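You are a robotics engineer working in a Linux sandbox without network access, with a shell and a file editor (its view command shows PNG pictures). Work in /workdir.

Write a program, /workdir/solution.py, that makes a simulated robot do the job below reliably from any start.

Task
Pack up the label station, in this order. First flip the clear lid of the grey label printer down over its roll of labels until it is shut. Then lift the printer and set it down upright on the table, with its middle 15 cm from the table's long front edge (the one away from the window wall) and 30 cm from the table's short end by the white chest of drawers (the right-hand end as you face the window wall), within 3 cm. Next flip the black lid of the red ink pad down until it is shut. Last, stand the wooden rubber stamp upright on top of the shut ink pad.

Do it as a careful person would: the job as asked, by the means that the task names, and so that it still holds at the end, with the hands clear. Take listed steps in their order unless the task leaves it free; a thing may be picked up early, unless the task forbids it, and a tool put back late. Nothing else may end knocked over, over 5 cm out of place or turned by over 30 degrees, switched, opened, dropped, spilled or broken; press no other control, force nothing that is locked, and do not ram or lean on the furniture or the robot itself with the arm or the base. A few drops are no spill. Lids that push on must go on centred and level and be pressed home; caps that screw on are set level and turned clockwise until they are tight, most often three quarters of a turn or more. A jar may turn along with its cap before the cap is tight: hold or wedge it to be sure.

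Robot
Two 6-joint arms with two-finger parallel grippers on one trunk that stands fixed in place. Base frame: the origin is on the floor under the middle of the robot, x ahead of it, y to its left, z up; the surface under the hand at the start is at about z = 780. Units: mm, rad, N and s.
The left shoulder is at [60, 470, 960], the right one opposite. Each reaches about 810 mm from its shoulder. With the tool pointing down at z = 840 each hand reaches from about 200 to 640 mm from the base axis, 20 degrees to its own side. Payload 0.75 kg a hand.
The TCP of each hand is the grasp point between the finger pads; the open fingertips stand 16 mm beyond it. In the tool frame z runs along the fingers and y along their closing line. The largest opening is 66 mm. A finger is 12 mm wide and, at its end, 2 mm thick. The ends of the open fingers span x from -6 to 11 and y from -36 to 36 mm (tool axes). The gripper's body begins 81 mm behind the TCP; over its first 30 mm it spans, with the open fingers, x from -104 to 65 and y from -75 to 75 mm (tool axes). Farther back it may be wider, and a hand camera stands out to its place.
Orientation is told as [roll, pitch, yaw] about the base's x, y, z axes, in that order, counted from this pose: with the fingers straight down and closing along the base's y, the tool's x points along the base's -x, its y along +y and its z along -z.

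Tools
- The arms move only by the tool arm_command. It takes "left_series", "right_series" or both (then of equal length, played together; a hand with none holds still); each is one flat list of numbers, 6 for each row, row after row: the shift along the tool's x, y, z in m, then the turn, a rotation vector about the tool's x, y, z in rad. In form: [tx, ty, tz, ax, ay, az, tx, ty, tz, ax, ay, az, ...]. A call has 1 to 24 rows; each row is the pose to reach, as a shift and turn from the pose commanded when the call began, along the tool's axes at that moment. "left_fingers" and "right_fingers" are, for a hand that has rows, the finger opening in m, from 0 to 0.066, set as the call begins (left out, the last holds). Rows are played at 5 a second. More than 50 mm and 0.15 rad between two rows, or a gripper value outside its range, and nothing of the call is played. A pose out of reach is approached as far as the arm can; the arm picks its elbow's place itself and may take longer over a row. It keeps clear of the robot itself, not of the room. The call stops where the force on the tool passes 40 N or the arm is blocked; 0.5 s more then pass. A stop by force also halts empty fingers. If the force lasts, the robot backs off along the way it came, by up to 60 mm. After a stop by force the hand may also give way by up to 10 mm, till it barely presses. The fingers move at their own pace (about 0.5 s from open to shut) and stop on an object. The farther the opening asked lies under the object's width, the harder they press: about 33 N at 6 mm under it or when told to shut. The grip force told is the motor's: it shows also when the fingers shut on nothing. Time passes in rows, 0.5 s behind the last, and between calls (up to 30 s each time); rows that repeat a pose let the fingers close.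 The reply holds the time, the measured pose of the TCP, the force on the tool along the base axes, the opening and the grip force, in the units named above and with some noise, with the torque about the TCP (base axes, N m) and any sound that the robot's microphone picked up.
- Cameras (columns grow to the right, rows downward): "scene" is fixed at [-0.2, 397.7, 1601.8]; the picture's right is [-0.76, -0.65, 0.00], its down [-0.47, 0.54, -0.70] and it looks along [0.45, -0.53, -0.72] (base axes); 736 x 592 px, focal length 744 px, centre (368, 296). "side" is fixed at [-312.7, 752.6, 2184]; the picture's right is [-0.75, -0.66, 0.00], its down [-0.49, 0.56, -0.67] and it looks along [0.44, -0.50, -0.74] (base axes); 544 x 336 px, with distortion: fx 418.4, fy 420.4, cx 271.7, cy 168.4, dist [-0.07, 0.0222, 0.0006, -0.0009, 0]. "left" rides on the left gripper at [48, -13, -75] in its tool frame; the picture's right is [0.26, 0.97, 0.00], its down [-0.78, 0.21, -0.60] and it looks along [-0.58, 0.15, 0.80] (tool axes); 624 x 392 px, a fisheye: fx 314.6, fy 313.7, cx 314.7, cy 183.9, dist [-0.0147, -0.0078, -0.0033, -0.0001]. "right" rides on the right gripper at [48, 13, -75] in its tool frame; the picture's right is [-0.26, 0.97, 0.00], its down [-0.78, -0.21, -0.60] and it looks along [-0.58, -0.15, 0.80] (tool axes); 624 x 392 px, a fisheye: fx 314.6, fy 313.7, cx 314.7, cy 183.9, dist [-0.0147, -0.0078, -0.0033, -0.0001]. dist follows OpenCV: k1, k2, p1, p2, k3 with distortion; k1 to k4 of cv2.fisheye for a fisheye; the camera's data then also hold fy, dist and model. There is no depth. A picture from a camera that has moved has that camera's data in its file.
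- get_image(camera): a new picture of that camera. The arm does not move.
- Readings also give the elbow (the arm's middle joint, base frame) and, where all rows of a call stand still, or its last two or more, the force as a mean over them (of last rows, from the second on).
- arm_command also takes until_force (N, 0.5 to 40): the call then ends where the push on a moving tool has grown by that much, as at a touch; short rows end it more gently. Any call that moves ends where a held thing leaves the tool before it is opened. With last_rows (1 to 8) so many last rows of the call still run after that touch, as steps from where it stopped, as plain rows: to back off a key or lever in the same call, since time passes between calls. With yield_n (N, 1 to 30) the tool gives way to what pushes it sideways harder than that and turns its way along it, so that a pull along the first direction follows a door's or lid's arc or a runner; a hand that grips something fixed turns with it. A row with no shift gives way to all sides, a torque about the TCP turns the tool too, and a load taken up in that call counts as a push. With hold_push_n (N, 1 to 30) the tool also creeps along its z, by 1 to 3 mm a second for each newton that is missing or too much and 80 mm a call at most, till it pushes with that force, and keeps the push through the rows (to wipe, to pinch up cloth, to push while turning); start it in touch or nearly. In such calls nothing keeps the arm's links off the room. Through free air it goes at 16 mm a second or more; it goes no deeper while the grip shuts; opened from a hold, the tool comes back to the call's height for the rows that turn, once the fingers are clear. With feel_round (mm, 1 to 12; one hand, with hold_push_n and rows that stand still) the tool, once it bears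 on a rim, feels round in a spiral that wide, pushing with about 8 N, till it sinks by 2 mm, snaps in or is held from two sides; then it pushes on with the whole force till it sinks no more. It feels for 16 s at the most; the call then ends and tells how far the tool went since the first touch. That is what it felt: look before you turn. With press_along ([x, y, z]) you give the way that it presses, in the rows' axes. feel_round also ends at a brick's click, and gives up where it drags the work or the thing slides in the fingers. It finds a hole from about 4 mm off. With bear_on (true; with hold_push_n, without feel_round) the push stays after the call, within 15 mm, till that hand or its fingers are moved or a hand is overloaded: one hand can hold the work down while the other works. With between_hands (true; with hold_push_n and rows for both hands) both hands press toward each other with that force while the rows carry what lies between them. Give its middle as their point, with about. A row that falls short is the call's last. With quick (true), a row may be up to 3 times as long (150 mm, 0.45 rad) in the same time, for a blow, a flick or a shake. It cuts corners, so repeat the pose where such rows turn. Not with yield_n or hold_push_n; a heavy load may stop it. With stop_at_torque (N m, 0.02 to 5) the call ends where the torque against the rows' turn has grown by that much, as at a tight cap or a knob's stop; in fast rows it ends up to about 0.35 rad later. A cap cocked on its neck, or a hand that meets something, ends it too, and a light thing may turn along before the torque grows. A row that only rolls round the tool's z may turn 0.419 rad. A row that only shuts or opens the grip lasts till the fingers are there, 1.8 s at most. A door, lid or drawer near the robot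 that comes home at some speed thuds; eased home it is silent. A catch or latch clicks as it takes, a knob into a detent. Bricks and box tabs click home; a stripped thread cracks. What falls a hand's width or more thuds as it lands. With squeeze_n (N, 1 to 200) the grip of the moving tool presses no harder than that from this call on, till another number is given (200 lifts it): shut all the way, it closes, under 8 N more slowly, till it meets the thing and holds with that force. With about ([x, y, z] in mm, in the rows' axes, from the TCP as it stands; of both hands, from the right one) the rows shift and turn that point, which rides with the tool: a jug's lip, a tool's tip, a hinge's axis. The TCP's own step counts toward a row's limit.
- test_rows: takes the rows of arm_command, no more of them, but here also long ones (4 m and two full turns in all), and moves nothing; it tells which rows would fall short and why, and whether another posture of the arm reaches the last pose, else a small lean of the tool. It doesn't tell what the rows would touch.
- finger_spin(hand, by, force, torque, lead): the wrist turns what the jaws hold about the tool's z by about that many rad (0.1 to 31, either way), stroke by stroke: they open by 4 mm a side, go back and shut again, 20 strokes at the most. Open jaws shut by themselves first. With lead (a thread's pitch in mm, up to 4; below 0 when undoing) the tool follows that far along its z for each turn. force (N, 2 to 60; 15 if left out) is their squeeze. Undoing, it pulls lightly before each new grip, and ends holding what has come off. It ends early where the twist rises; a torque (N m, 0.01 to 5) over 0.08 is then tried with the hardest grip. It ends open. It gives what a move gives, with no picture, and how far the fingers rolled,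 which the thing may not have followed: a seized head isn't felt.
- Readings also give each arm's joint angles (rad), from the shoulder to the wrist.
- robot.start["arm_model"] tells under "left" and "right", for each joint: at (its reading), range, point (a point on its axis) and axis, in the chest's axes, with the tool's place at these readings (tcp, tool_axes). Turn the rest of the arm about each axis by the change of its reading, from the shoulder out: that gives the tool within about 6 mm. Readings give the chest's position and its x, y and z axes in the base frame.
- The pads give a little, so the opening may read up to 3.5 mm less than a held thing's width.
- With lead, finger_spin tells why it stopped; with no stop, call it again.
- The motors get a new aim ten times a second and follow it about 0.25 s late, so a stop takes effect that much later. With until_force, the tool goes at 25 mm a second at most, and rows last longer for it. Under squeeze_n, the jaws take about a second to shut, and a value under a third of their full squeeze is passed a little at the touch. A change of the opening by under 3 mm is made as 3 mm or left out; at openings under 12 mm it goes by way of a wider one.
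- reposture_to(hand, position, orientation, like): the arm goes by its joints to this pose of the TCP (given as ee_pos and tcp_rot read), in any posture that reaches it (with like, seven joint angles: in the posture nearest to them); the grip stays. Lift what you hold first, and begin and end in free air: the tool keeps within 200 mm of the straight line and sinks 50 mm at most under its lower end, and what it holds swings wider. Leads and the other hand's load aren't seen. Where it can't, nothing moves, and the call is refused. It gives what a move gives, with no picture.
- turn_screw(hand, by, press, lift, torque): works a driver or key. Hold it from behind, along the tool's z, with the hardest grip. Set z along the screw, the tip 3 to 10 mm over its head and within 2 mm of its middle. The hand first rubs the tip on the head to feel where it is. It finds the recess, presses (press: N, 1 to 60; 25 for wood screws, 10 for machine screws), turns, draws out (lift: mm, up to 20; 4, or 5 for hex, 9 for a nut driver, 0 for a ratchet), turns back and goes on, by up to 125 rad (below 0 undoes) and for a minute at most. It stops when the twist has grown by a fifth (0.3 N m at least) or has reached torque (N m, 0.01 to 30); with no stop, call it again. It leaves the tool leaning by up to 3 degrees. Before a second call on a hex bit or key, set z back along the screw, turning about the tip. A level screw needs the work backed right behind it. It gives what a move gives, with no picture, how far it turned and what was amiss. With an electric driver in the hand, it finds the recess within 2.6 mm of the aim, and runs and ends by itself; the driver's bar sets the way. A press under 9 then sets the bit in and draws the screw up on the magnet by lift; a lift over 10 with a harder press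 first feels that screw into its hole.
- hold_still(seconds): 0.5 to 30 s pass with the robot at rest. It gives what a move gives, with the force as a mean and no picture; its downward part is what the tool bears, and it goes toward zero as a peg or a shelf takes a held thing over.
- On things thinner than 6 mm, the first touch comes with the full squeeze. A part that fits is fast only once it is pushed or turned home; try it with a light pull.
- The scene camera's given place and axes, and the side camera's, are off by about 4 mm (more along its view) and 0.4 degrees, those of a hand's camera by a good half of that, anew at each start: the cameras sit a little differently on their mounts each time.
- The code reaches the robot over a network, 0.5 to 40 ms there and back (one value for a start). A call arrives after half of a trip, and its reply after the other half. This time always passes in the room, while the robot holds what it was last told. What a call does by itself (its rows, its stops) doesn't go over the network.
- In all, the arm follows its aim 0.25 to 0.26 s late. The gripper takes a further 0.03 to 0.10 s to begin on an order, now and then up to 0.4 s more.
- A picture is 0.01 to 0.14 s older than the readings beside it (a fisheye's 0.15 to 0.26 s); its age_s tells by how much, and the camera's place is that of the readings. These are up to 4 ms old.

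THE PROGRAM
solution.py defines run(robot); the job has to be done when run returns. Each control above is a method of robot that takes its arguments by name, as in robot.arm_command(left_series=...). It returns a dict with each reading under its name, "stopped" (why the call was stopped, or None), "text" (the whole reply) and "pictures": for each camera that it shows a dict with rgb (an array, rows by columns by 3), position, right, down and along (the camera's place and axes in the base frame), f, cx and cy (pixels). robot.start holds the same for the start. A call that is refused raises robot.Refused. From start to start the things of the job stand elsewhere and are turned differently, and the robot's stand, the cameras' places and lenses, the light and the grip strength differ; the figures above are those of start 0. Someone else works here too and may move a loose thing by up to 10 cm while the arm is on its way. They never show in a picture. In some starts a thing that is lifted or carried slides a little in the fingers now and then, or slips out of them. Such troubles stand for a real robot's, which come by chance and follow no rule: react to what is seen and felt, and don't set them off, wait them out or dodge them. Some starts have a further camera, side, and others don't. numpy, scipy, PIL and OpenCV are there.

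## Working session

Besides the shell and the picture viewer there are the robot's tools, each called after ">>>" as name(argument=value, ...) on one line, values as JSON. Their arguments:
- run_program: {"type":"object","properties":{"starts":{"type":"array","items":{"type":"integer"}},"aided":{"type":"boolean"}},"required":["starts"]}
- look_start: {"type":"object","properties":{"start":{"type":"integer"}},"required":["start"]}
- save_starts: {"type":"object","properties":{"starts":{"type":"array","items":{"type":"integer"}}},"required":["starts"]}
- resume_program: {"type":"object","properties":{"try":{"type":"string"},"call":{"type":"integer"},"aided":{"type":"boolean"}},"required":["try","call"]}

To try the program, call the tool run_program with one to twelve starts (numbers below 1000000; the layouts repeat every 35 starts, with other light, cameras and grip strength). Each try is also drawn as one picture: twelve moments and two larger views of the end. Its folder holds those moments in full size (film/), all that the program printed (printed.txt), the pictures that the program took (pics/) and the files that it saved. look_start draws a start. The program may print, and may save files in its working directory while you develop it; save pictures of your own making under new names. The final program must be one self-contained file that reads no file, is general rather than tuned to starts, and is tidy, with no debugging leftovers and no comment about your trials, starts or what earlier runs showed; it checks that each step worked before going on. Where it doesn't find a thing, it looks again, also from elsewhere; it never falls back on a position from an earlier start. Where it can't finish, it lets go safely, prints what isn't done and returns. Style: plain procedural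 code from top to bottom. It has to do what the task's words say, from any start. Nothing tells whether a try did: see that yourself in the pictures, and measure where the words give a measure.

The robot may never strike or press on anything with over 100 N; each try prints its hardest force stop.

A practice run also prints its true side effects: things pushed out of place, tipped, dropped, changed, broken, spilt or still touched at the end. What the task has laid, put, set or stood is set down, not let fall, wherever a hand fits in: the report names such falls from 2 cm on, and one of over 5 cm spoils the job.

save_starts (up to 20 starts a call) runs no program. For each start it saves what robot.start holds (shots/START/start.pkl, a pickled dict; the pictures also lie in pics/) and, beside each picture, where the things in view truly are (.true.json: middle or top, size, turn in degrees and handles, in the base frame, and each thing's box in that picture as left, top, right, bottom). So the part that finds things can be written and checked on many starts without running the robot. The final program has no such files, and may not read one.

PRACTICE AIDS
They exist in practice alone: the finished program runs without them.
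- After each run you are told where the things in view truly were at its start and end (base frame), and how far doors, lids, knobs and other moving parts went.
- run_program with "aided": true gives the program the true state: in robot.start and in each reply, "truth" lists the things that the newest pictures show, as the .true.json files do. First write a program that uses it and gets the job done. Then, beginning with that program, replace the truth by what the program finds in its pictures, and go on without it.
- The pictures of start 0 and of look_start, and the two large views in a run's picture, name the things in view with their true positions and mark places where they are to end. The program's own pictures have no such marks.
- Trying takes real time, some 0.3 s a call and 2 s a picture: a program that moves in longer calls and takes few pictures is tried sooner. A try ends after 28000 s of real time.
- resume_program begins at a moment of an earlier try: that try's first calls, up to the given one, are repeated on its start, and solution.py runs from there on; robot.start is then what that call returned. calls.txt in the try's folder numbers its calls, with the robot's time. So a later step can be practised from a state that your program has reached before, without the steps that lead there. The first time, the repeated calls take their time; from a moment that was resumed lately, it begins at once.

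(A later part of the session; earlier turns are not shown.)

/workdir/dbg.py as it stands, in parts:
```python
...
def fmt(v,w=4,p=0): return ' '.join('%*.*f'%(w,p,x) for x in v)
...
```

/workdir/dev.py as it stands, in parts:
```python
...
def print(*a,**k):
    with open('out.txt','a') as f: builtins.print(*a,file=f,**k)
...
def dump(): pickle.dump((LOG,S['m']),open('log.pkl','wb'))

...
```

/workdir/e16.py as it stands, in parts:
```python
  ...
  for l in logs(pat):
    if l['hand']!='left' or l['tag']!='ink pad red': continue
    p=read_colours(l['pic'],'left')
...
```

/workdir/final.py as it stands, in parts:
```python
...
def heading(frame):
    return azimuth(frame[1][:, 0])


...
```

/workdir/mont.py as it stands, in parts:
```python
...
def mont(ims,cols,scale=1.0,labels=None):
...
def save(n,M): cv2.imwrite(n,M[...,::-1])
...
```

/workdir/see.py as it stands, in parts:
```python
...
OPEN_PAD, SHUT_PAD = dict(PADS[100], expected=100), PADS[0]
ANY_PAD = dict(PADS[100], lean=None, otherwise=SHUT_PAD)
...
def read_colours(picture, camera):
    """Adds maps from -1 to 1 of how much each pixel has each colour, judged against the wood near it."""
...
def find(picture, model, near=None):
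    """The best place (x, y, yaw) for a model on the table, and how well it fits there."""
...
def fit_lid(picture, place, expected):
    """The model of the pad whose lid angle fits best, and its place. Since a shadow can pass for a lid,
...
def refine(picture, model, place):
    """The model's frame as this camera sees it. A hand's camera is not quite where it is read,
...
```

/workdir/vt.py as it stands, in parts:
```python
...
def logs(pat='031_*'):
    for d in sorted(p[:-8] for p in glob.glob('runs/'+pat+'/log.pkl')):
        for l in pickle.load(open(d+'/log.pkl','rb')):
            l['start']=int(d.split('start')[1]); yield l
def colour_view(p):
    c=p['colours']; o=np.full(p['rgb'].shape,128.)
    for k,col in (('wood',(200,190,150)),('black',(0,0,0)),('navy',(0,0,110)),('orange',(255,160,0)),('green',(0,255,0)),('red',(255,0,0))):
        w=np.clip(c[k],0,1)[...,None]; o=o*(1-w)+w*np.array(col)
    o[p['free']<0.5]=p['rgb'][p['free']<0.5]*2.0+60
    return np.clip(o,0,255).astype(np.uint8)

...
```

>>> run_program(starts=[5082,5083,5084,5085,5086,5087,5088,5089,5090,5091,5092,5093])

```text
start 5082: the program ran to its end; ended at 148 s after 92 calls; force stops 0; side effects: none; picture: runs/098_start5082/film.png
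truly, at the start (base frame, mm): printer lid middle [498.0, -135.0, 890.0], turned to 105.0 degrees (shut 0.0, open 105.0); label printer middle [350.0, -135.0, 820.0], turned -90.0 degrees; sorting table top [656.0, 208.0, 780.0], turned -90.0 degrees; ink pad lid middle [337.0, 33.0, 822.0], turned to 100.3 degrees (shut 0.0, open 178.0); rubber stamp middle [346.0, 360.0, 819.0], turned 102.0 degrees; ink pad middle [381.0, 13.0, 787.0], turned 65.0 degrees; printer lid latch middle [337.0, -180.0, 864.0], slid to -0.0 (shut 0.0, open 6.0); print key middle [302.0, -175.0, 858.0], slid to -0.0 (shut 0.0, open 3.0); printer power switch middle [301.0, -95.0, 859.0], turned to -12.0 degrees (shut -12.0, open 12.0); label roll middle [394.0, -135.0, 828.0], turned 0.0 degrees; parcel scale tare button middle [605.0, -151.0, 809.0], slid to -0.0 (shut 0.0, open 2.0); delivery card middle [580.0, -310.0, 780.0], turned -90.0 degrees; mailing bag middle [615.0, 191.0, 793.0], turned -164.0 degrees
truly, at the end (base frame, mm): printer lid middle [434.0, -297.0, 868.0], turned to 0.3 degrees (shut 0.0, open 105.0); label printer middle [379.0, -296.0, 820.0], turned -90.0 degrees; sorting table top [656.0, 208.0, 780.0], turned -90.0 degrees; ink pad lid middle [380.0, 13.0, 794.0], turned to -0.0 degrees (shut 0.0, open 178.0); rubber stamp middle [380.0, 14.0, 835.0], turned 68.0 degrees; ink pad middle [381.0, 13.0, 787.0], turned 65.0 degrees; printer lid latch middle [366.0, -341.0, 864.0], slid to -0.0 (shut 0.0, open 6.0); print key middle [331.0, -336.0, 858.0], slid to -0.0 (shut 0.0, open 3.0); printer power switch middle [331.0, -256.0, 859.0], turned to -12.0 degrees (shut -12.0, open 12.0); label roll middle [440.0, -297.0, 828.0], turned 180.0 degrees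; delivery card middle [580.0, -310.0, 780.0], turned -90.0 degrees; mailing bag middle [647.0, 425.0, 795.0], turned -70.0 degrees
truly, parts that move: printer lid turns from 0 (shut) to 105 (open) degrees: 105 at the start, -0 to 105 on the way, 0.3 at the end; ink pad lid turns from 0 (shut) to 178 (open) degrees: 100.3 at the start, -0 to 100.3 on the way, -0 at the end; printer lid latch slides from 0 (shut) to 6 (open) mm: -0 at the start, -0 to 0.2 on the way, -0 at the end; print key slides from 0 (shut) to 3 (open) mm: -0 at the start, -0 to -0 on the way, -0 at the end; printer power switch turns from -12 (shut) to 12 (open) degrees: -12 at the start, -12 to -12 on the way, -12 at the end; parcel scale tare button slides from 0 (shut) to 2 (open) mm: -0 at the start, -0 to -0 on the way, -0 at the end
The label station is packed up.

start 5083: the program ran to its end; ended at 124 s after 77 calls; force stops 0; side effects: none; picture: runs/098_start5083/film.png
truly, at the start (base frame, mm): printer lid middle [578.0, -139.0, 890.0], turned to 105.0 degrees (shut 0.0, open 105.0); label printer middle [430.0, -139.0, 820.0], turned -90.0 degrees; sorting table top [706.0, 307.0, 780.0], turned -90.0 degrees; ink pad lid middle [476.0, 179.0, 822.0], turned to 100.3 degrees (shut 0.0, open 178.0); rubber stamp middle [318.0, 245.0, 819.0], turned -43.0 degrees; ink pad middle [438.0, 209.0, 787.0], turned -128.0 degrees; printer power switch middle [381.0, -99.0, 859.0], turned to -12.0 degrees (shut -12.0, open 12.0)
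truly, at the end (base frame, mm): printer lid middle [478.0, -202.0, 868.0], turned to 0.3 degrees (shut 0.0, open 105.0); label printer middle [423.0, -202.0, 820.0], turned -90.0 degrees; sorting table top [706.0, 307.0, 780.0], turned -90.0 degrees; ink pad lid middle [439.0, 208.0, 794.0], turned to -0.0 degrees (shut 0.0, open 178.0); rubber stamp middle [439.0, 210.0, 835.0], turned -37.0 degrees; ink pad middle [438.0, 209.0, 787.0], turned -128.0 degrees; print key middle [375.0, -242.0, 858.0], slid to -0.0 (shut 0.0, open 3.0); printer lid latch middle [411.0, -247.0, 864.0], slid to -0.0 (shut 0.0, open 6.0); printer power switch middle [375.0, -162.0, 859.0], turned to -12.0 degrees (shut -12.0, open 12.0); label roll middle [467.0, -202.0, 828.0], turned 0.0 degrees
truly, parts that move: printer lid turns from 0 (shut) to 105 (open) degrees: 105 at the start, -0 to 105 on the way, 0.3 at the end; ink pad lid turns from 0 (shut) to 178 (open) degrees: 100.3 at the start, -0 to 100.3 on the way, -0 at the end; printer power switch turns from -12 (shut) to 12 (open) degrees: -12 at the start, -12 to -12 on the way, -12 at the end; print key slides from 0 (shut) to 3 (open) mm: -0 at the start, -0 to -0 on the way, -0 at the end; printer lid latch slides from 0 (shut) to 6 (open) mm: -0 at the start, -0 to 1.8 on the way, -0 at the end; parcel scale tare button slides from 0 (shut) to 2 (open) mm: -0 at the start, -0 to -0 on the way, -0 at the end; clear key slides from 0 (shut) to 3 (open) mm: -0 at the start, -0 to -0 on the way, -0 at the end; scanner trigger slides from 0 (shut) to 4 (open) mm: -0 at the start, -0 to -0 on the way, -0 at the end
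The label station is packed up.

start 5084: the program ran to its end; ended at 125 s after 72 calls; force stops 0; side effects: none; picture: runs/098_start5084/film.png
truly, at the start (base frame, mm): printer lid middle [622.0, -184.0, 890.0], turned to 105.0 degrees (shut 0.0, open 105.0); label printer middle [474.0, -184.0, 820.0], turned -90.0 degrees; sorting table top [706.0, 308.0, 780.0], turned -90.0 degrees; ink pad lid middle [476.0, 109.0, 822.0], turned to 100.3 degrees (shut 0.0, open 178.0); rubber stamp middle [466.0, 355.0, 819.0], turned -162.0 degrees; ink pad middle [483.0, 61.0, 787.0], turned 8.0 degrees; printer power switch middle [425.0, -144.0, 859.0], turned to -12.0 degrees (shut -12.0, open 12.0); print key middle [426.0, -224.0, 858.0], slid to -0.0 (shut 0.0, open 3.0); printer lid latch middle [461.0, -229.0, 864.0], slid to -0.0 (shut 0.0, open 6.0); label roll middle [518.0, -184.0, 828.0], turned 0.0 degrees
truly, at the end (base frame, mm): printer lid middle [480.0, -192.0, 868.0], turned to 0.3 degrees (shut 0.0, open 105.0); label printer middle [425.0, -192.0, 820.0], turned -90.0 degrees; sorting table top [706.0, 308.0, 780.0], turned -90.0 degrees; ink pad lid middle [483.0, 62.0, 794.0], turned to -0.0 degrees (shut 0.0, open 178.0); rubber stamp middle [483.0, 61.0, 835.0], turned 170.0 degrees; ink pad middle [483.0, 61.0, 787.0], turned 8.0 degrees; print key middle [377.0, -232.0, 858.0], slid to -0.0 (shut 0.0, open 3.0); printer lid latch middle [412.0, -237.0, 864.0], slid to -0.0 (shut 0.0, open 6.0); printer power switch middle [376.0, -152.0, 859.0], turned to -12.0 degrees (shut -12.0, open 12.0); label roll middle [469.0, -192.0, 828.0], turned 0.0 degrees
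truly, parts that move: printer lid turns from 0 (shut) to 105 (open) degrees: 105 at the start, -0 to 105 on the way, 0.3 at the end; ink pad lid turns from 0 (shut) to 178 (open) degrees: 100.3 at the start, -0 to 100.3 on the way, -0 at the end; printer power switch turns from -12 (shut) to 12 (open) degrees: -12 at the start, -12 to -12 on the way, -12 at the end; print key slides from 0 (shut) to 3 (open) mm: -0 at the start, -0 to -0 on the way, -0 at the end; printer lid latch slides from 0 (shut) to 6 (open) mm: -0 at the start, -0 to 2.9 on the way, -0 at the end; parcel scale tare button slides from 0 (shut) to 2 (open) mm: -0 at the start, -0 to -0 on the way, -0 at the end; scanner trigger slides from 0 (shut) to 4 (open) mm: -0 at the start, -0 to -0 on the way, -0 at the end; clear key slides from 0 (shut) to 3 (open) mm: -0 at the start, -0 to -0 on the way, -0 at the end
The label station is packed up.

start 5085: the program ran to its end; ended at 154 s after 93 calls; force stops 0; side effects: none; picture: runs/098_start5085/film.png
truly, at the start (base frame, mm): printer lid middle [601.0, -96.0, 890.0], turned to 105.0 degrees (shut 0.0, open 105.0); label printer middle [453.0, -96.0, 820.0], turned -90.0 degrees; sorting table top [706.0, 307.0, 780.0], turned -90.0 degrees; ink pad lid middle [402.0, 122.0, 822.0], turned to 100.3 degrees (shut 0.0, open 178.0); rubber stamp middle [339.0, 363.0, 819.0], turned 53.0 degrees; ink pad middle [384.0, 167.0, 787.0], turned -158.0 degrees; printer power switch middle [404.0, -56.0, 859.0], turned to -12.0 degrees (shut -12.0, open 12.0); print key middle [405.0, -136.0, 858.0], slid to -0.0 (shut 0.0, open 3.0); printer lid latch middle [440.0, -141.0, 864.0], slid to -0.0 (shut 0.0, open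 6.0); label roll middle [497.0, -96.0, 828.0], turned 0.0 degrees
truly, at the end (base frame, mm): printer lid middle [478.0, -204.0, 868.0], turned to 0.0 degrees (shut 0.0, open 105.0); label printer middle [423.0, -206.0, 820.0], turned -88.0 degrees; sorting table top [706.0, 307.0, 780.0], turned -90.0 degrees; ink pad lid middle [385.0, 166.0, 794.0], turned to -0.0 degrees (shut 0.0, open 178.0); rubber stamp middle [389.0, 171.0, 835.0], turned 31.0 degrees; ink pad middle [385.0, 167.0, 787.0], turned -158.0 degrees; print key middle [376.0, -247.0, 858.0], slid to -0.0 (shut 0.0, open 3.0); printer lid latch middle [411.0, -251.0, 864.0], slid to -0.0 (shut 0.0, open 6.0); printer power switch middle [373.0, -167.0, 859.0], turned to -12.0 degrees (shut -12.0, open 12.0); label roll middle [484.0, -201.0, 828.0], turned -178.0 degrees
truly, parts that move: printer lid turns from 0 (shut) to 105 (open) degrees: 105 at the start, -0 to 105 on the way, 0 at the end; ink pad lid turns from 0 (shut) to 178 (open) degrees: 100.3 at the start, -0 to 100.3 on the way, -0 at the end; printer power switch turns from -12 (shut) to 12 (open) degrees: -12 at the start, -12 to -12 on the way, -12 at the end; print key slides from 0 (shut) to 3 (open) mm: -0 at the start, -0 to -0 on the way, -0 at the end; printer lid latch slides from 0 (shut) to 6 (open) mm: -0 at the start, -0 to 2.9 on the way, -0 at the end; parcel scale tare button slides from 0 (shut) to 2 (open) mm: -0 at the start, -0 to -0 on the way, -0 at the end; clear key slides from 0 (shut) to 3 (open) mm: -0 at the start, -0 to -0 on the way, -0 at the end; booking dial turns from -45 (shut) to 45 (open) degrees: 45 at the start, 45 to 45 on the way, 45 at the end
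The label station is packed up.

start 5086: the program ran to its end; ended at 156 s after 96 calls; force stops 0; side effects: none; picture: runs/098_start5086/film.png
truly, at the start (base frame, mm): printer lid middle [464.0, -26.0, 890.0], turned to 105.0 degrees (shut 0.0, open 105.0); label printer middle [316.0, -26.0, 820.0], turned -90.0 degrees; sorting table top [656.0, 257.0, 780.0], turned -90.0 degrees; ink pad lid middle [320.0, 79.0, 822.0], turned to 100.3 degrees (shut 0.0, open 178.0); rubber stamp middle [287.0, 280.0, 819.0], turned 30.0 degrees; ink pad middle [295.0, 120.0, 787.0], turned -148.0 degrees; printer power switch middle [267.0, 14.0, 859.0], turned to -12.0 degrees (shut -12.0, open 12.0); label roll middle [360.0, -26.0, 828.0], turned 0.0 degrees; printer lid latch middle [303.0, -71.0, 864.0], slid to -0.0 (shut 0.0, open 6.0); print key middle [268.0, -66.0, 858.0], slid to -0.0 (shut 0.0, open 3.0); mailing bag middle [615.0, 241.0, 793.0], turned -164.0 degrees
truly, at the end (base frame, mm): printer lid middle [425.0, -250.0, 868.0], turned to -0.0 degrees (shut 0.0, open 105.0); label printer middle [370.0, -249.0, 820.0], turned -91.0 degrees; sorting table top [656.0, 257.0, 780.0], turned -90.0 degrees; ink pad lid middle [295.0, 119.0, 794.0], turned to -0.0 degrees (shut 0.0, open 178.0); rubber stamp middle [297.0, 118.0, 835.0], turned 14.0 degrees; ink pad middle [295.0, 120.0, 787.0], turned -148.0 degrees; printer lid latch middle [356.0, -294.0, 864.0], slid to -0.0 (shut 0.0, open 6.0); print key middle [321.0, -288.0, 858.0], slid to -0.0 (shut 0.0, open 3.0); printer power switch middle [322.0, -208.0, 859.0], turned to -12.0 degrees (shut -12.0, open 12.0); label roll middle [431.0, -247.0, 828.0],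 turned 179.0 degrees; mailing bag middle [647.0, 475.0, 795.0], turned -70.0 degrees; delivery card middle [580.0, -260.0, 780.0], turned -90.0 degrees
truly, parts that move: printer lid turns from 0 (shut) to 105 (open) degrees: 105 at the start, -0 to 105 on the way, -0 at the end; ink pad lid turns from 0 (shut) to 178 (open) degrees: 100.3 at the start, -0 to 100.3 on the way, -0 at the end; printer power switch turns from -12 (shut) to 12 (open) degrees: -12 at the start, -12 to -12 on the way, -12 at the end; printer lid latch slides from 0 (shut) to 6 (open) mm: -0 at the start, -0 to 3.7 on the way, -0 at the end; print key slides from 0 (shut) to 3 (open) mm: -0 at the start, -0 to -0 on the way, -0 at the end; parcel scale tare button slides from 0 (shut) to 2 (open) mm: -0 at the start, -0 to -0 on the way, -0 at the end
The label station is packed up.

start 5087: the program ran to its end; ended at 127 s after 74 calls; force stops 0; side effects: none; picture: runs/098_start5087/film.png
truly, at the start (base frame, mm): printer lid middle [553.0, -125.0, 890.0], turned to 105.0 degrees (shut 0.0, open 105.0); label printer middle [405.0, -125.0, 820.0], turned -90.0 degrees; sorting table top [706.0, 257.0, 780.0], turned -90.0 degrees; ink pad lid middle [345.0, 214.0, 822.0], turned to 100.3 degrees (shut 0.0, open 178.0); rubber stamp middle [515.0, 308.0, 819.0], turned -153.0 degrees; ink pad middle [389.0, 192.0, 787.0], turned 63.0 degrees; printer power switch middle [356.0, -85.0, 859.0], turned to -12.0 degrees (shut -12.0, open 12.0); print key middle [357.0, -165.0, 858.0], slid to -0.0 (shut 0.0, open 3.0); printer lid latch middle [392.0, -170.0, 864.0], slid to -0.0 (shut 0.0, open 6.0); label roll middle [449.0, -125.0, 828.0], turned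 0.0 degrees; mailing bag middle [665.0, 241.0, 793.0], turned -164.0 degrees
truly, at the end (base frame, mm): printer lid middle [478.0, -246.0, 868.0], turned to 0.2 degrees (shut 0.0, open 105.0); label printer middle [423.0, -246.0, 820.0], turned -90.0 degrees; sorting table top [706.0, 257.0, 780.0], turned -90.0 degrees; ink pad lid middle [388.0, 193.0, 794.0], turned to -0.0 degrees (shut 0.0, open 178.0); rubber stamp middle [385.0, 191.0, 835.0], turned -175.0 degrees; ink pad middle [389.0, 192.0, 787.0], turned 63.0 degrees; print key middle [375.0, -286.0, 858.0], slid to -0.0 (shut 0.0, open 3.0); printer lid latch middle [411.0, -291.0, 864.0], slid to -0.0 (shut 0.0, open 6.0); printer power switch middle [375.0, -206.0, 859.0], turned to -12.0 degrees (shut -12.0, open 12.0); label roll middle [484.0, -243.0, 828.0], turned 180.0 degrees; delivery card middle [630.0, -260.0, 780.0], turned -90.0 degrees
truly, parts that move: printer lid turns from 0 (shut) to 105 (open) degrees: 105 at the start, -0 to 105 on the way, 0.2 at the end; ink pad lid turns from 0 (shut) to 178 (open) degrees: 100.3 at the start, -0 to 100.3 on the way, -0 at the end; printer power switch turns from -12 (shut) to 12 (open) degrees: -12 at the start, -12 to -12 on the way, -12 at the end; print key slides from 0 (shut) to 3 (open) mm: -0 at the start, -0 to -0 on the way, -0 at the end; printer lid latch slides from 0 (shut) to 6 (open) mm: -0 at the start, -0 to 2.8 on the way, -0 at the end; parcel scale tare button slides from 0 (shut) to 2 (open) mm: -0 at the start, -0 to -0 on the way, -0 at the end; clear key slides from 0 (shut) to 3 (open) mm: -0 at the start, -0 to -0 on the way, -0 at the end
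The label station is packed up.

start 5088: the program ran to its end; ended at 127 s after 77 calls; force stops 0; side effects: none; picture: runs/098_start5088/film.png
truly, at the start (base frame, mm): printer lid middle [465.0, -125.0, 890.0], turned to 105.0 degrees (shut 0.0, open 105.0); label printer middle [317.0, -125.0, 820.0], turned -90.0 degrees; sorting table top [656.0, 257.0, 780.0], turned -90.0 degrees; ink pad lid middle [431.0, 24.0, 822.0], turned to 100.3 degrees (shut 0.0, open 178.0); rubber stamp middle [283.0, 319.0, 819.0], turned -146.0 degrees; ink pad middle [407.0, 65.0, 787.0], turned -150.0 degrees; printer lid latch middle [304.0, -170.0, 864.0], slid to -0.0 (shut 0.0, open 6.0); print key middle [269.0, -165.0, 858.0], slid to -0.0 (shut 0.0, open 3.0); label roll middle [361.0, -125.0, 828.0], turned 0.0 degrees; printer power switch middle [268.0, -85.0, 859.0], turned to -12.0 degrees (shut -12.0, open 12.0); delivery card middle [580.0, -260.0, 780.0], turned -90.0 degrees; parcel scale tare button middle [605.0, -101.0, 809.0], slid to -0.0 (shut 0.0, open 2.0)
truly, at the end (base frame, mm): printer lid middle [426.0, -247.0, 868.0], turned to 0.3 degrees (shut 0.0, open 105.0); label printer middle [371.0, -247.0, 820.0], turned -90.0 degrees; sorting table top [656.0, 257.0, 780.0], turned -90.0 degrees; ink pad lid middle [407.0, 64.0, 794.0], turned to -0.0 degrees (shut 0.0, open 178.0); rubber stamp middle [408.0, 65.0, 835.0], turned -162.0 degrees; ink pad middle [407.0, 65.0, 787.0], turned -150.0 degrees; printer lid latch middle [358.0, -292.0, 864.0], slid to -0.0 (shut 0.0, open 6.0); print key middle [323.0, -287.0, 858.0], slid to -0.0 (shut 0.0, open 3.0); printer power switch middle [322.0, -207.0,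 859.0], turned to -12.0 degrees (shut -12.0, open 12.0); label roll middle [431.0, -248.0, 828.0], turned 180.0 degrees; mailing bag middle [647.0, 475.0, 795.0], turned -70.0 degrees; delivery card middle [580.0, -260.0, 780.0], turned -90.0 degrees
truly, parts that move: printer lid turns from 0 (shut) to 105 (open) degrees: 105 at the start, -0 to 105 on the way, 0.3 at the end; ink pad lid turns from 0 (shut) to 178 (open) degrees: 100.3 at the start, -0 to 100.3 on the way, -0 at the end; printer lid latch slides from 0 (shut) to 6 (open) mm: -0 at the start, -0 to 0.6 on the way, -0 at the end; print key slides from 0 (shut) to 3 (open) mm: -0 at the start, -0 to -0 on the way, -0 at the end; printer power switch turns from -12 (shut) to 12 (open) degrees: -12 at the start, -12 to -12 on the way, -12 at the end; parcel scale tare button slides from 0 (shut) to 2 (open) mm: -0 at the start, -0 to -0 on the way, -0 at the end
The label station is packed up.

start 5089: the program ran to its end; ended at 387 s after 211 calls; force stops 0; side effects: none; picture: runs/098_start5089/film.png
truly, at the start (base frame, mm): printer lid middle [573.0, -140.0, 890.0], turned to 105.0 degrees (shut 0.0, open 105.0); label printer middle [425.0, -140.0, 820.0], turned -90.0 degrees; sorting table top [656.0, 208.0, 780.0], turned -90.0 degrees; ink pad lid middle [470.0, 72.0, 822.0], turned to 100.3 degrees (shut 0.0, open 178.0); rubber stamp middle [356.0, 304.0, 819.0], turned 111.0 degrees; ink pad middle [429.0, 97.0, 787.0], turned -120.0 degrees; printer power switch middle [376.0, -100.0, 859.0], turned to -12.0 degrees (shut -12.0, open 12.0); print key middle [377.0, -180.0, 858.0], slid to -0.0 (shut 0.0, open 3.0); printer lid latch middle [412.0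, -185.0, 864.0], slid to -0.0 (shut 0.0, open 6.0); label roll middle [469.0, -140.0, 828.0], turned 0.0 degrees; mailing bag middle [615.0, 191.0, 793.0], turned -164.0 degrees
truly, at the end (base frame, mm): printer lid middle [442.0, -299.0, 868.0], turned to -0.0 degrees (shut 0.0, open 105.0); label printer middle [387.0, -300.0, 820.0], turned -89.0 degrees; ink pad lid middle [422.0, 104.0, 794.0], turned to -0.0 degrees (shut 0.0, open 178.0); rubber stamp middle [423.0, 105.0, 835.0], turned 94.0 degrees; ink pad middle [421.0, 104.0, 787.0], turned -120.0 degrees; printer lid latch middle [374.0, -345.0, 864.0], slid to -0.0 (shut 0.0, open 6.0); print key middle [339.0, -340.0, 858.0], slid to -0.0 (shut 0.0, open 3.0); printer power switch middle [338.0, -260.0, 859.0], turned to -12.0 degrees (shut -12.0, open 12.0); label roll middle [448.0, -296.0, 828.0], turned -179.0 degrees; delivery card middle [580.0, -310.0, 780.0], turned -90.0 degrees; mailing bag middle [647.0, 425.0, 795.0], turned -70.0 degrees
truly, parts that move: printer lid turns from 0 (shut) to 105 (open) degrees: 105 at the start, -0 to 105 on the way, -0 at the end; ink pad lid turns from 0 (shut) to 178 (open) degrees: 100.3 at the start, -0 to 178 on the way, -0 at the end; printer power switch turns from -12 (shut) to 12 (open) degrees: -12 at the start, -12 to -12 on the way, -12 at the end; print key slides from 0 (shut) to 3 (open) mm: -0 at the start, -0 to -0 on the way, -0 at the end; printer lid latch slides from 0 (shut) to 6 (open) mm: -0 at the start, -0 to 1.5 on the way, -0 at the end; parcel scale tare button slides from 0 (shut) to 2 (open) mm: -0 at the start, -0 to -0 on the way, -0 at the end; clear key slides from 0 (shut) to 3 (open) mm: -0 at the start, -0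 to -0 on the way, -0 at the end; booking dial turns from -45 (shut) to 45 (open) degrees: 45 at the start, 45 to 45 on the way, 45 at the end
The label station is packed up.

start 5090: the program ran to its end; ended at 250 s after 138 calls; force stops 0; side effects: none; picture: runs/098_start5090/film.png
truly, at the start (base frame, mm): printer lid middle [517.0, -114.0, 890.0], turned to 105.0 degrees (shut 0.0, open 105.0); label printer middle [369.0, -114.0, 820.0], turned -90.0 degrees; sorting table top [706.0, 258.0, 780.0], turned -90.0 degrees; ink pad lid middle [320.0, 197.0, 822.0], turned to 100.3 degrees (shut 0.0, open 178.0); rubber stamp middle [349.0, 375.0, 819.0], turned 169.0 degrees; ink pad middle [338.0, 152.0, 787.0], turned 22.0 degrees; printer power switch middle [320.0, -74.0, 859.0], turned to -12.0 degrees (shut -12.0, open 12.0); print key middle [321.0, -154.0, 858.0], slid to -0.0 (shut 0.0, open 3.0); printer lid latch middle [356.0, -159.0, 864.0], slid to -0.0 (shut 0.0, open 6.0); label roll middle [413.0, -114.0, 828.0], turned 0.0 degrees
truly, at the end (base frame, mm): printer lid middle [483.0, -250.0, 868.0], turned to 0.0 degrees (shut 0.0, open 105.0); label printer middle [428.0, -250.0, 820.0], turned -90.0 degrees; sorting table top [706.0, 258.0, 780.0], turned -90.0 degrees; ink pad lid middle [331.0, 180.0, 824.0], turned to 89.3 degrees (shut 0.0, open 178.0); rubber stamp middle [349.0, 375.0, 819.0], turned 169.0 degrees; ink pad middle [344.0, 141.0, 787.0], turned 18.0 degrees; print key middle [380.0, -289.0, 858.0], slid to -0.0 (shut 0.0, open 3.0); printer lid latch middle [415.0, -294.0, 864.0], slid to -0.0 (shut 0.0, open 6.0); printer power switch middle [379.0, -209.0, 859.0], turned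 to -12.0 degrees (shut -12.0, open 12.0); label roll middle [489.0, -250.0, 828.0], turned 180.0 degrees; mailing bag middle [697.0, 475.0, 795.0], turned -70.0 degrees
truly, parts that move: printer lid turns from 0 (shut) to 105 (open) degrees: 105 at the start, -0 to 105 on the way, 0 at the end; ink pad lid turns from 0 (shut) to 178 (open) degrees: 100.3 at the start, 88.3 to 178 on the way, 89.3 at the end; printer power switch turns from -12 (shut) to 12 (open) degrees: -12 at the start, -12 to -12 on the way, -12 at the end; print key slides from 0 (shut) to 3 (open) mm: -0 at the start, -0 to -0 on the way, -0 at the end; printer lid latch slides from 0 (shut) to 6 (open) mm: -0 at the start, -0 to 3 on the way, -0 at the end; parcel scale tare button slides from 0 (shut) to 2 (open) mm: -0 at the start, -0 to -0 on the way, -0 at the end; scanner power switch turns from -12 (shut) to 12 (open) degrees: -12 at the start, -12 to -12 on the way, -12 at the end; booking dial turns from -45 (shut) to 45 (open) degrees: 45 at the start, 45 to 45 on the way, 45 at the end
Stopped because the ink pad is not found. Not done: shut the ink pad's lid; stand the stamp on the ink pad.

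start 5091: the program ran to its end; ended at 227 s after 128 calls; force stops 0; side effects: none; picture: runs/098_start5091/film.png
truly, at the start (base frame, mm): printer lid middle [563.0, -15.0, 890.0], turned to 105.0 degrees (shut 0.0, open 105.0); label printer middle [415.0, -15.0, 820.0], turned -90.0 degrees; sorting table top [756.0, 307.0, 780.0], turned -90.0 degrees; ink pad lid middle [498.0, 134.0, 822.0], turned to 100.3 degrees (shut 0.0, open 178.0); rubber stamp middle [396.0, 294.0, 819.0], turned 51.0 degrees; ink pad middle [457.0, 159.0, 787.0], turned -121.0 degrees; print key middle [367.0, -55.0, 858.0], slid to -0.0 (shut 0.0, open 3.0); printer lid latch middle [402.0, -60.0, 864.0], slid to -0.0 (shut 0.0, open 6.0); printer power switch middle [366.0, 25.0, 859.0], turned to -12.0 degrees (shut -12.0, open 12.0); label roll middle [459.0, -15.0, 828.0], turned 0.0 degrees
truly, at the end (base frame, mm): printer lid middle [528.0, -192.0, 868.0], turned to 0.3 degrees (shut 0.0, open 105.0); label printer middle [473.0, -193.0, 820.0], turned -88.0 degrees; sorting table top [756.0, 307.0, 780.0], turned -90.0 degrees; ink pad lid middle [421.0, 160.0, 794.0], turned to -0.0 degrees (shut 0.0, open 178.0); rubber stamp middle [421.0, 162.0, 835.0], turned 38.0 degrees; ink pad middle [420.0, 160.0, 787.0], turned -108.0 degrees; print key middle [426.0, -234.0, 858.0], slid to -0.0 (shut 0.0, open 3.0); printer lid latch middle [461.0, -238.0, 864.0], slid to -0.0 (shut 0.0, open 6.0); printer power switch middle [423.0, -154.0, 859.0], turned to -12.0 degrees (shut -12.0, open 12.0); label roll middle [514.0, -189.0, 828.0], turned 2.0 degrees
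truly, parts that move: printer lid turns from 0 (shut) to 105 (open) degrees: 105 at the start, -0 to 105 on the way, 0.3 at the end; ink pad lid turns from 0 (shut) to 178 (open) degrees: 100.3 at the start, -0 to 105 on the way, -0 at the end; print key slides from 0 (shut) to 3 (open) mm: -0 at the start, -0 to -0 on the way, -0 at the end; printer lid latch slides from 0 (shut) to 6 (open) mm: -0 at the start, -0 to 0.9 on the way, -0 at the end; printer power switch turns from -12 (shut) to 12 (open) degrees: -12 at the start, -12 to -12 on the way, -12 at the end; parcel scale tare button slides from 0 (shut) to 2 (open) mm: -0 at the start, -0 to -0 on the way, -0 at the end
The label station is packed up.

start 5092: the program ran to its end; ended at 324 s after 189 calls; force stops 0; side effects: none; picture: runs/098_start5092/film.png
truly, at the start (base frame, mm): printer lid middle [580.0, -120.0, 890.0], turned to 105.0 degrees (shut 0.0, open 105.0); label printer middle [432.0, -120.0, 820.0], turned -90.0 degrees; sorting table top [706.0, 257.0, 780.0], turned -90.0 degrees; ink pad lid middle [422.0, 128.0, 822.0], turned to 100.3 degrees (shut 0.0, open 178.0); rubber stamp middle [400.0, 367.0, 819.0], turned 68.0 degrees; ink pad middle [392.0, 90.0, 787.0], turned -38.0 degrees; printer power switch middle [383.0, -80.0, 859.0], turned to -12.0 degrees (shut -12.0, open 12.0); print key middle [384.0, -160.0, 858.0], slid to -0.0 (shut 0.0, open 3.0); printer lid latch middle [419.0, -165.0, 864.0], slid to -0.0 (shut 0.0, open 6.0); label roll middle [476.0, -120.0, 828.0], turned 0.0 degrees; mailing bag middle [665.0, 241.0, 793.0], turned -164.0 degrees
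truly, at the end (base frame, mm): printer lid middle [487.0, -254.0, 868.0], turned to -0.0 degrees (shut 0.0, open 105.0); label printer middle [432.0, -255.0, 820.0], turned -90.0 degrees; sorting table top [706.0, 257.0, 780.0], turned -90.0 degrees; ink pad lid middle [406.0, 102.0, 794.0], turned to -0.0 degrees (shut 0.0, open 178.0); rubber stamp middle [408.0, 98.0, 835.0], turned 38.0 degrees; ink pad middle [405.0, 101.0, 787.0], turned -41.0 degrees; print key middle [384.0, -295.0, 858.0], slid to -0.0 (shut 0.0, open 3.0); printer lid latch middle [419.0, -300.0, 864.0], slid to -0.0 (shut 0.0, open 6.0); printer power switch middle [383.0, -215.0, 859.0], turned to -12.0 degrees (shut -12.0, open 12.0); label roll middle [487.0, -252.0, 828.0], turned -180.0 degrees
truly, parts that move: printer lid turns from 0 (shut) to 105 (open) degrees: 105 at the start, -0 to 105 on the way, -0 at the end; ink pad lid turns from 0 (shut) to 178 (open) degrees: 100.3 at the start, -0 to 178 on the way, -0 at the end; printer power switch turns from -12 (shut) to 12 (open) degrees: -12 at the start, -12 to -12 on the way, -12 at the end; print key slides from 0 (shut) to 3 (open) mm: -0 at the start, -0 to -0 on the way, -0 at the end; printer lid latch slides from 0 (shut) to 6 (open) mm: -0 at the start, -0 to 3.1 on the way, -0 at the end; parcel scale tare button slides from 0 (shut) to 2 (open) mm: -0 at the start, -0 to -0 on the way, -0 at the end; clear key slides from 0 (shut) to 3 (open) mm: -0 at the start, -0 to -0 on the way, -0 at the end; booking dial turns from -45 (shut) to 45 (open) degrees: 45 at the start, 45 to 45 on the way, 45 at the end
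The label station is packed up.

start 5093: the program ran to its end; ended at 123 s after 73 calls; force stops 0; side effects: none; picture: runs/098_start5093/film.png
truly, at the start (base frame, mm): printer lid middle [606.0, -188.0, 890.0], turned to 105.0 degrees (shut 0.0, open 105.0); label printer middle [458.0, -188.0, 820.0], turned -90.0 degrees; sorting table top [756.0, 258.0, 780.0], turned -90.0 degrees; ink pad lid middle [427.0, 84.0, 822.0], turned to 100.3 degrees (shut 0.0, open 178.0); rubber stamp middle [543.0, 353.0, 819.0], turned -40.0 degrees; ink pad middle [379.0, 84.0, 787.0], turned -89.0 degrees; print key middle [410.0, -228.0, 858.0], slid to -0.0 (shut 0.0, open 3.0); printer lid latch middle [445.0, -233.0, 864.0], slid to -0.0 (shut 0.0, open 6.0); printer power switch middle [409.0, -148.0, 859.0], turned to -12.0 degrees (shut -12.0, open 12.0); label roll middle [502.0, -188.0, 828.0], turned 0.0 degrees; delivery card middle [680.0, -260.0, 780.0], turned -90.0 degrees; parcel scale tare button middle [705.0, -101.0, 809.0], slid to -0.0 (shut 0.0, open 2.0)
truly, at the end (base frame, mm): printer lid middle [533.0, -242.0, 868.0], turned to 0.3 degrees (shut 0.0, open 105.0); label printer middle [478.0, -245.0, 820.0], turned -87.0 degrees; sorting table top [756.0, 258.0, 780.0], turned -90.0 degrees; ink pad lid middle [379.0, 84.0, 794.0], turned to -0.0 degrees (shut 0.0, open 178.0); rubber stamp middle [374.0, 80.0, 835.0], turned -78.0 degrees; ink pad middle [378.0, 84.0, 787.0], turned -89.0 degrees; print key middle [432.0, -287.0, 858.0], slid to -0.0 (shut 0.0, open 3.0); printer lid latch middle [467.0, -290.0, 864.0], slid to -0.0 (shut 0.0, open 6.0); printer power switch middle [427.0, -207.0, 859.0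], turned to -12.0 degrees (shut -12.0, open 12.0); label roll middle [536.0, -242.0, 828.0], turned -177.0 degrees
truly, parts that move: printer lid turns from 0 (shut) to 105 (open) degrees: 105 at the start, -0 to 105 on the way, 0.3 at the end; ink pad lid turns from 0 (shut) to 178 (open) degrees: 100.3 at the start, -0 to 100.3 on the way, -0 at the end; print key slides from 0 (shut) to 3 (open) mm: -0 at the start, -0 to -0 on the way, -0 at the end; printer lid latch slides from 0 (shut) to 6 (open) mm: -0 at the start, -0 to 0.3 on the way, -0 at the end; printer power switch turns from -12 (shut) to 12 (open) degrees: -12 at the start, -12 to -12 on the way, -12 at the end; parcel scale tare button slides from 0 (shut) to 2 (open) mm: -0 at the start, -0 to -0 on the way, -0 at the end; clear key slides from 0 (shut) to 3 (open) mm: -0 at the start, -0 to -0 on the way, -0 at the end
The label station is packed up.
```

View /workdir/runs/098_start5090/film.png

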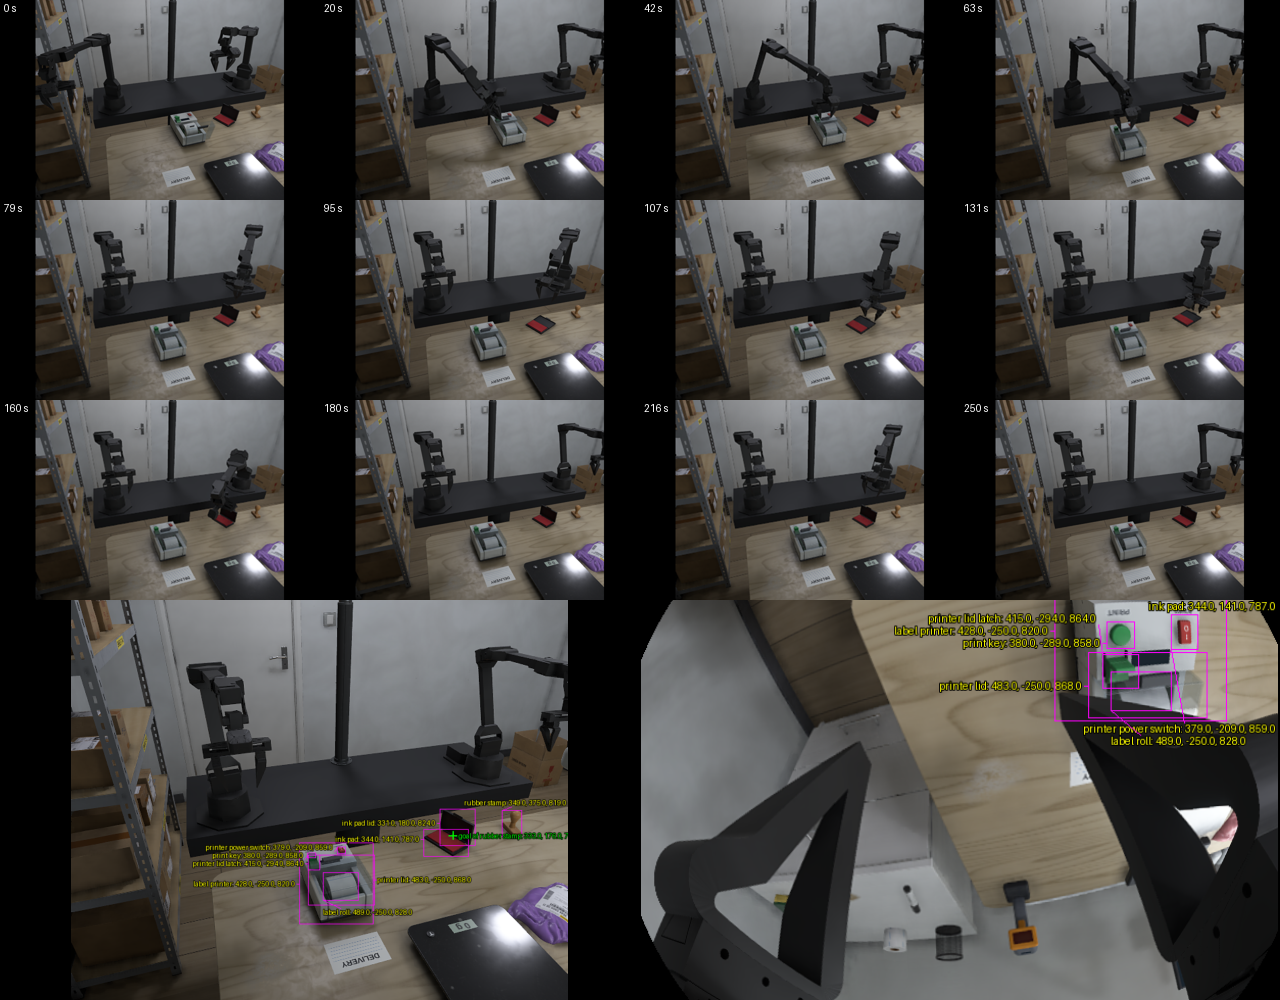

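```bash
cd /workdir && for s in 5089 5090 5092; do ls runs/098_start$s/pics | grep png | grep -v right | sed 's/.png//' | tr '\n' ' '; echo; done; cat mont.py
```

```text
000_left 000_scene 000_side 002_scene 074_scene 076_left 086_left 089_left 090_scene 092_left 151_left 153_left 154_scene 156_left 215_left 224_left 225_scene 227_left 235_left 244_left 
000_left 000_scene 000_side 002_scene 049_scene 051_left 061_left 064_left 065_scene 067_left 118_left 120_left 121_scene 123_left 124_side 126_left 130_scene 132_left 133_side 135_left 138_left 143_left 145_left 148_left 150_left 152_left 154_left 157_left 162_left 
000_left 000_scene 000_side 002_scene 075_scene 077_left 080_left 090_left 092_left 093_scene 095_left 097_left 148_left 151_left 152_scene 154_left 155_side 160_left 165_scene 167_left 168_side 173_left 176_left 178_left 181_left 183_left 185_left 194_left 195_scene 197_left 199_left 210_left 219_left 
import pickle,sys
import numpy as np, cv2
def mont(ims,cols,scale=1.0,labels=None):
    h=max(i.shape[0] for i in ims); w=max(i.shape[1] for i in ims)
    rows=(len(ims)+cols-1)//cols
    M=np.zeros((rows*h,cols*w,3),np.uint8)
    for k,i in enumerate(ims):
        r,c=divmod(k,cols)
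        i=i.copy()
        if labels: cv2.putText(i,str(labels[k]),(5,22),0,0.7,(255,255,0),2)
        M[r*h:r*h+i.shape[0],c*w:c*w+i.shape[1]]=i
    if scale!=1: M=cv2.resize(M,None,fx=scale,fy=scale,interpolation=cv2.INTER_AREA)
    return M
def save(n,M): cv2.imwrite(n,M[...,::-1])
if __name__=='__main__':
    cam=sys.argv[1]; ss=[int(a) for a in sys.argv[3:]]
    ims=[pickle.load(open(f'shots/{s}/start.pkl','rb'))['pictures'][cam]['rgb'] for s in ss]
    save(sys.argv[2],mont(ims,3,1.0,ss))
```

```bash
cd /workdir && cat > rp.py <<'P'
exec(open('vt.py').read())
import sys
def load(d,n):
    j=json.load(open(f'{d}/pics/{n}.json')); j={k:(np.array(v) if isinstance(v,list) else v) for k,v in j.items()}
    j['rgb']=cv2.imread(f'{d}/pics/{n}.png')[...,::-1].copy(); return read_colours(j,n.split('_')[1])
if __name__=='__main__':
  d=sys.argv[1]; ims=[]
  for n in sys.argv[2:]:
    p=load(d,n); place,fit=find(p,ANY_PAD,None); o='%s find %s %.2f'%(n,None if place is None else fmt(place),fit)
    if fit>0.15:
        form=ANY_PAD
        if 'left' in n: form,place=fit_lid(p,place,None)
        fr,q=refine(p,dict(form,lean=None),place); o+=' lid %d q %.2f at %s %.0f'%(form['lid'],q,fmt(fr[0]),heading(fr))
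    place,fit=find(p,SHUT_PAD,None); o+=' | shut %s %.2f'%(None if place is None else fmt(place),fit)
    print(o); ims.append(p['rgb'])
  save('v/a.png',mont(ims,3,0.6,sys.argv[2:]))
P
python3 rp.py runs/098_start5090 051_left 061_left 118_left 120_left 121_scene 123_left 124_side 126_left 138_left; python3 -c "
import json;print(json.load(open('runs/098_start5090/pics/118_left.json')).keys())"
```

```text
051_left find  343  144   23 0.50 lid 100 q 0.51 at  343  144  780 23 | shut  705   37  -85 0.55
061_left find  378  100   28 0.72 lid 178 q 0.97 at  393   69  780 26 | shut  360  136 -154 0.90
118_left find  354  121   21 0.48 lid 100 q 0.47 at  354  120  780 20 | shut  704   35  -86 0.53
120_left find  353  120   21 0.35 lid 100 q 0.36 at  353  119  780 19 | shut  700   19  -86 0.45
121_scene find  343  142   20 0.70 lid 100 q 0.71 at  343  142  780 20 | shut  278  219  162 0.53
123_left find  354  120   19 0.30 lid 100 q 0.30 at  354  119  780 18 | shut  702   23  -85 0.46
124_side find None -1.00 | shut  335  143    7 0.74
126_left find  354  119   18 0.32 lid 100 q 0.32 at  354  120  780 19 | shut  703   20  -86 0.45
138_left find None -1.00 | shut  228 -104   -5 0.26
dict_keys(['position', 'right', 'down', 'along', 'f', 'cx', 'cy', 'fy', 'dist', 'model', 'age_s'])
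```

View /workdir/v/a.png

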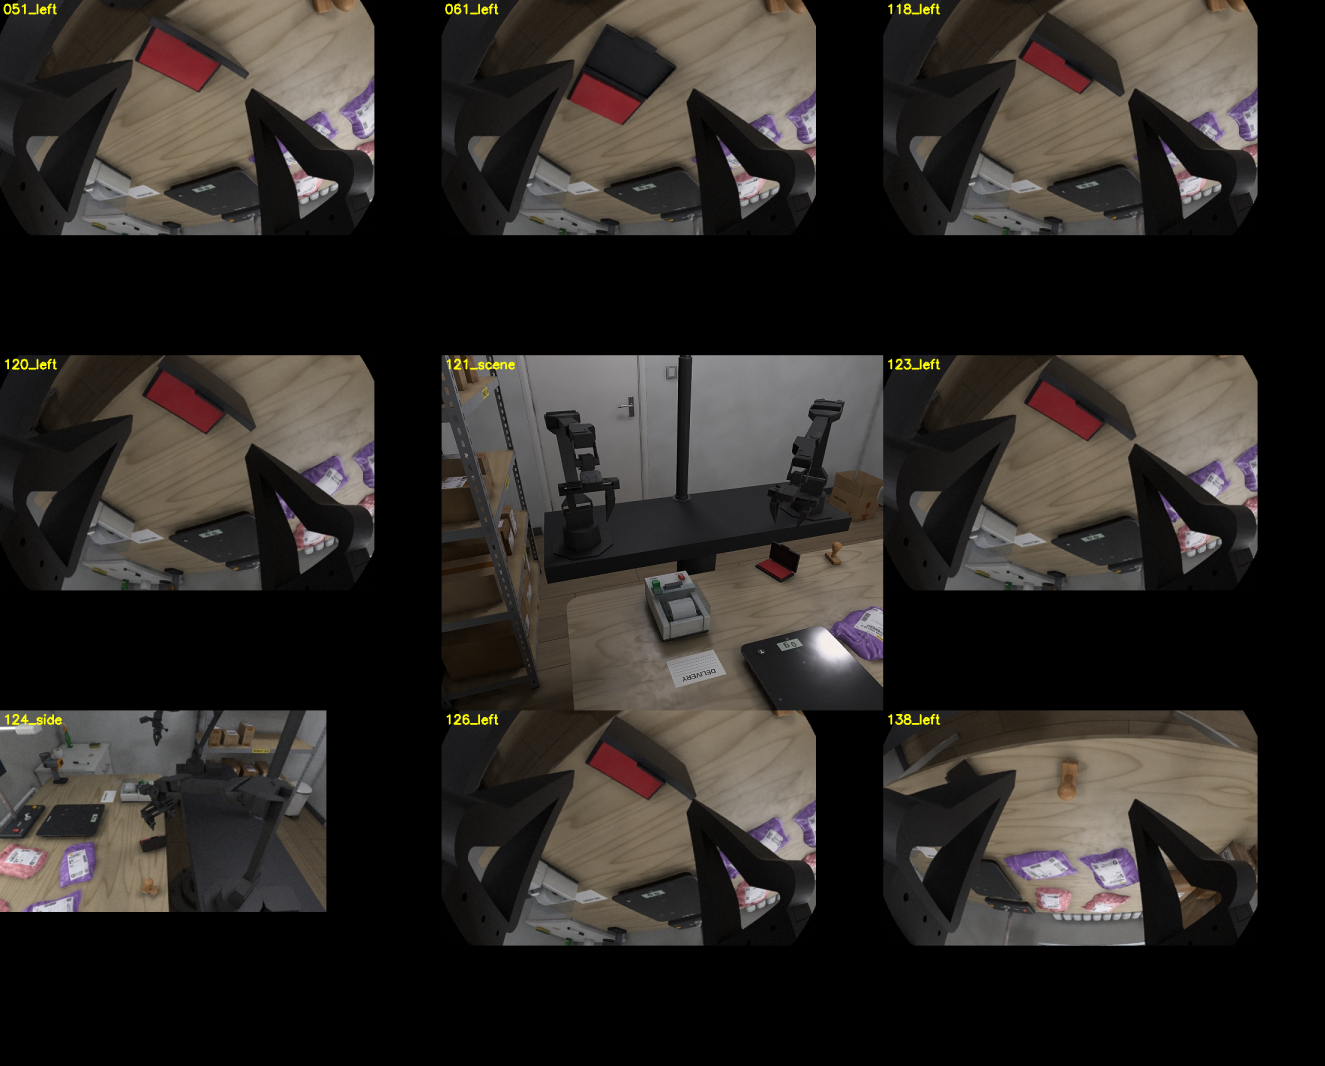

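```bash
cd /workdir && cat > e17.py <<'P'
exec(open('rp.py').read().split("if __name__")[0])
def rel(p):
    R,G,B=np.log(cv2.GaussianBlur(p['rgb'].astype(np.float32),(0,0),0.7)+6).transpose(2,0,1)
    tone=p['tone']; w=(p['colours']['wood']>0).astype(np.float32)
    wide=lambda l: cv2.blur(cv2.blur(l,(61,61)),(61,61))
    return tone-(wide(tone*w[...,None])+1e-3*tone)/(wide(w)[...,None]+1e-3)
ims=[]
for n in ('051_left','123_left'):
    p=load('runs/098_start5090',n); r=rel(p)
    for x,y in ((330,40),(360,70),(390,100)) if n[0]=='1' else ((330,60),(380,103)): print(n,x,y,p['rgb'][y,x],[round(float(v),2) for v in r[y,x]],round(float(p['colours']['black'][y,x]),2))
    ims+= [p['rgb'][:200,180:460],colour_view(p)[:200,180:460],np.repeat(np.clip(200+r[...,2:]*160,0,255),3,2).astype(np.uint8)[:200,180:460]]
Q=[]
for pat in ('046_*','047_*','059_*','069_*','077_*','086_*','088_*','089_*','097_*'):
    seen=set()
    for l in logs(pat):
        if l['hand']=='left' and l['tag']=='ink pad red' and l['start'] not in seen:
            seen.add(l['start']); Q.append(l)
pickle.dump(Q,open('firstpad.pkl','wb')); print(len(Q))
l=[l for l in Q if l['start']==5047][0]; p=read_colours(l['pic'],'left'); r=rel(p)
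ims+= [p['rgb'][:200,180:460],colour_view(p)[:200,180:460],np.repeat(np.clip(200+r[...,2:]*160,0,255),3,2).astype(np.uint8)[:200,180:460]]
save('v/a.png',mont(ims,3,1.2))
P
python3 e17.py; grep -h "left  pad" runs/0{46,47,59,69,77,88,89,97}_*/out.txt | grep "lid 100\|lid 85" | sed 's/.* q\([-0-9.]*\) .*/\1/' | sort -n | head -30 | tr '\n' ' '
```

```text
051_left 330 60 [67 57 46] [0.02, 0.03, -0.25] -1.0
051_left 380 103 [45 47 48] [-0.12, -0.31, -0.72] 1.0
123_left 330 40 [47 42 35] [-0.01, -0.03, -0.4] -1.0
123_left 360 70 [49 46 37] [-0.02, -0.02, -0.36] -1.0
123_left 390 100 [47 42 36] [0.01, -0.02, -0.64] -0.75
83
0.05 0.28 0.35 0.54 0.54 0.54 0.54 0.55 0.56 0.56 0.57 0.59 0.61 0.61 0.64 0.65 0.67 0.71 0.71 0.74 0.75 0.76 0.77 0.77 0.77 0.77 0.78 0.79 0.80 0.81 
```

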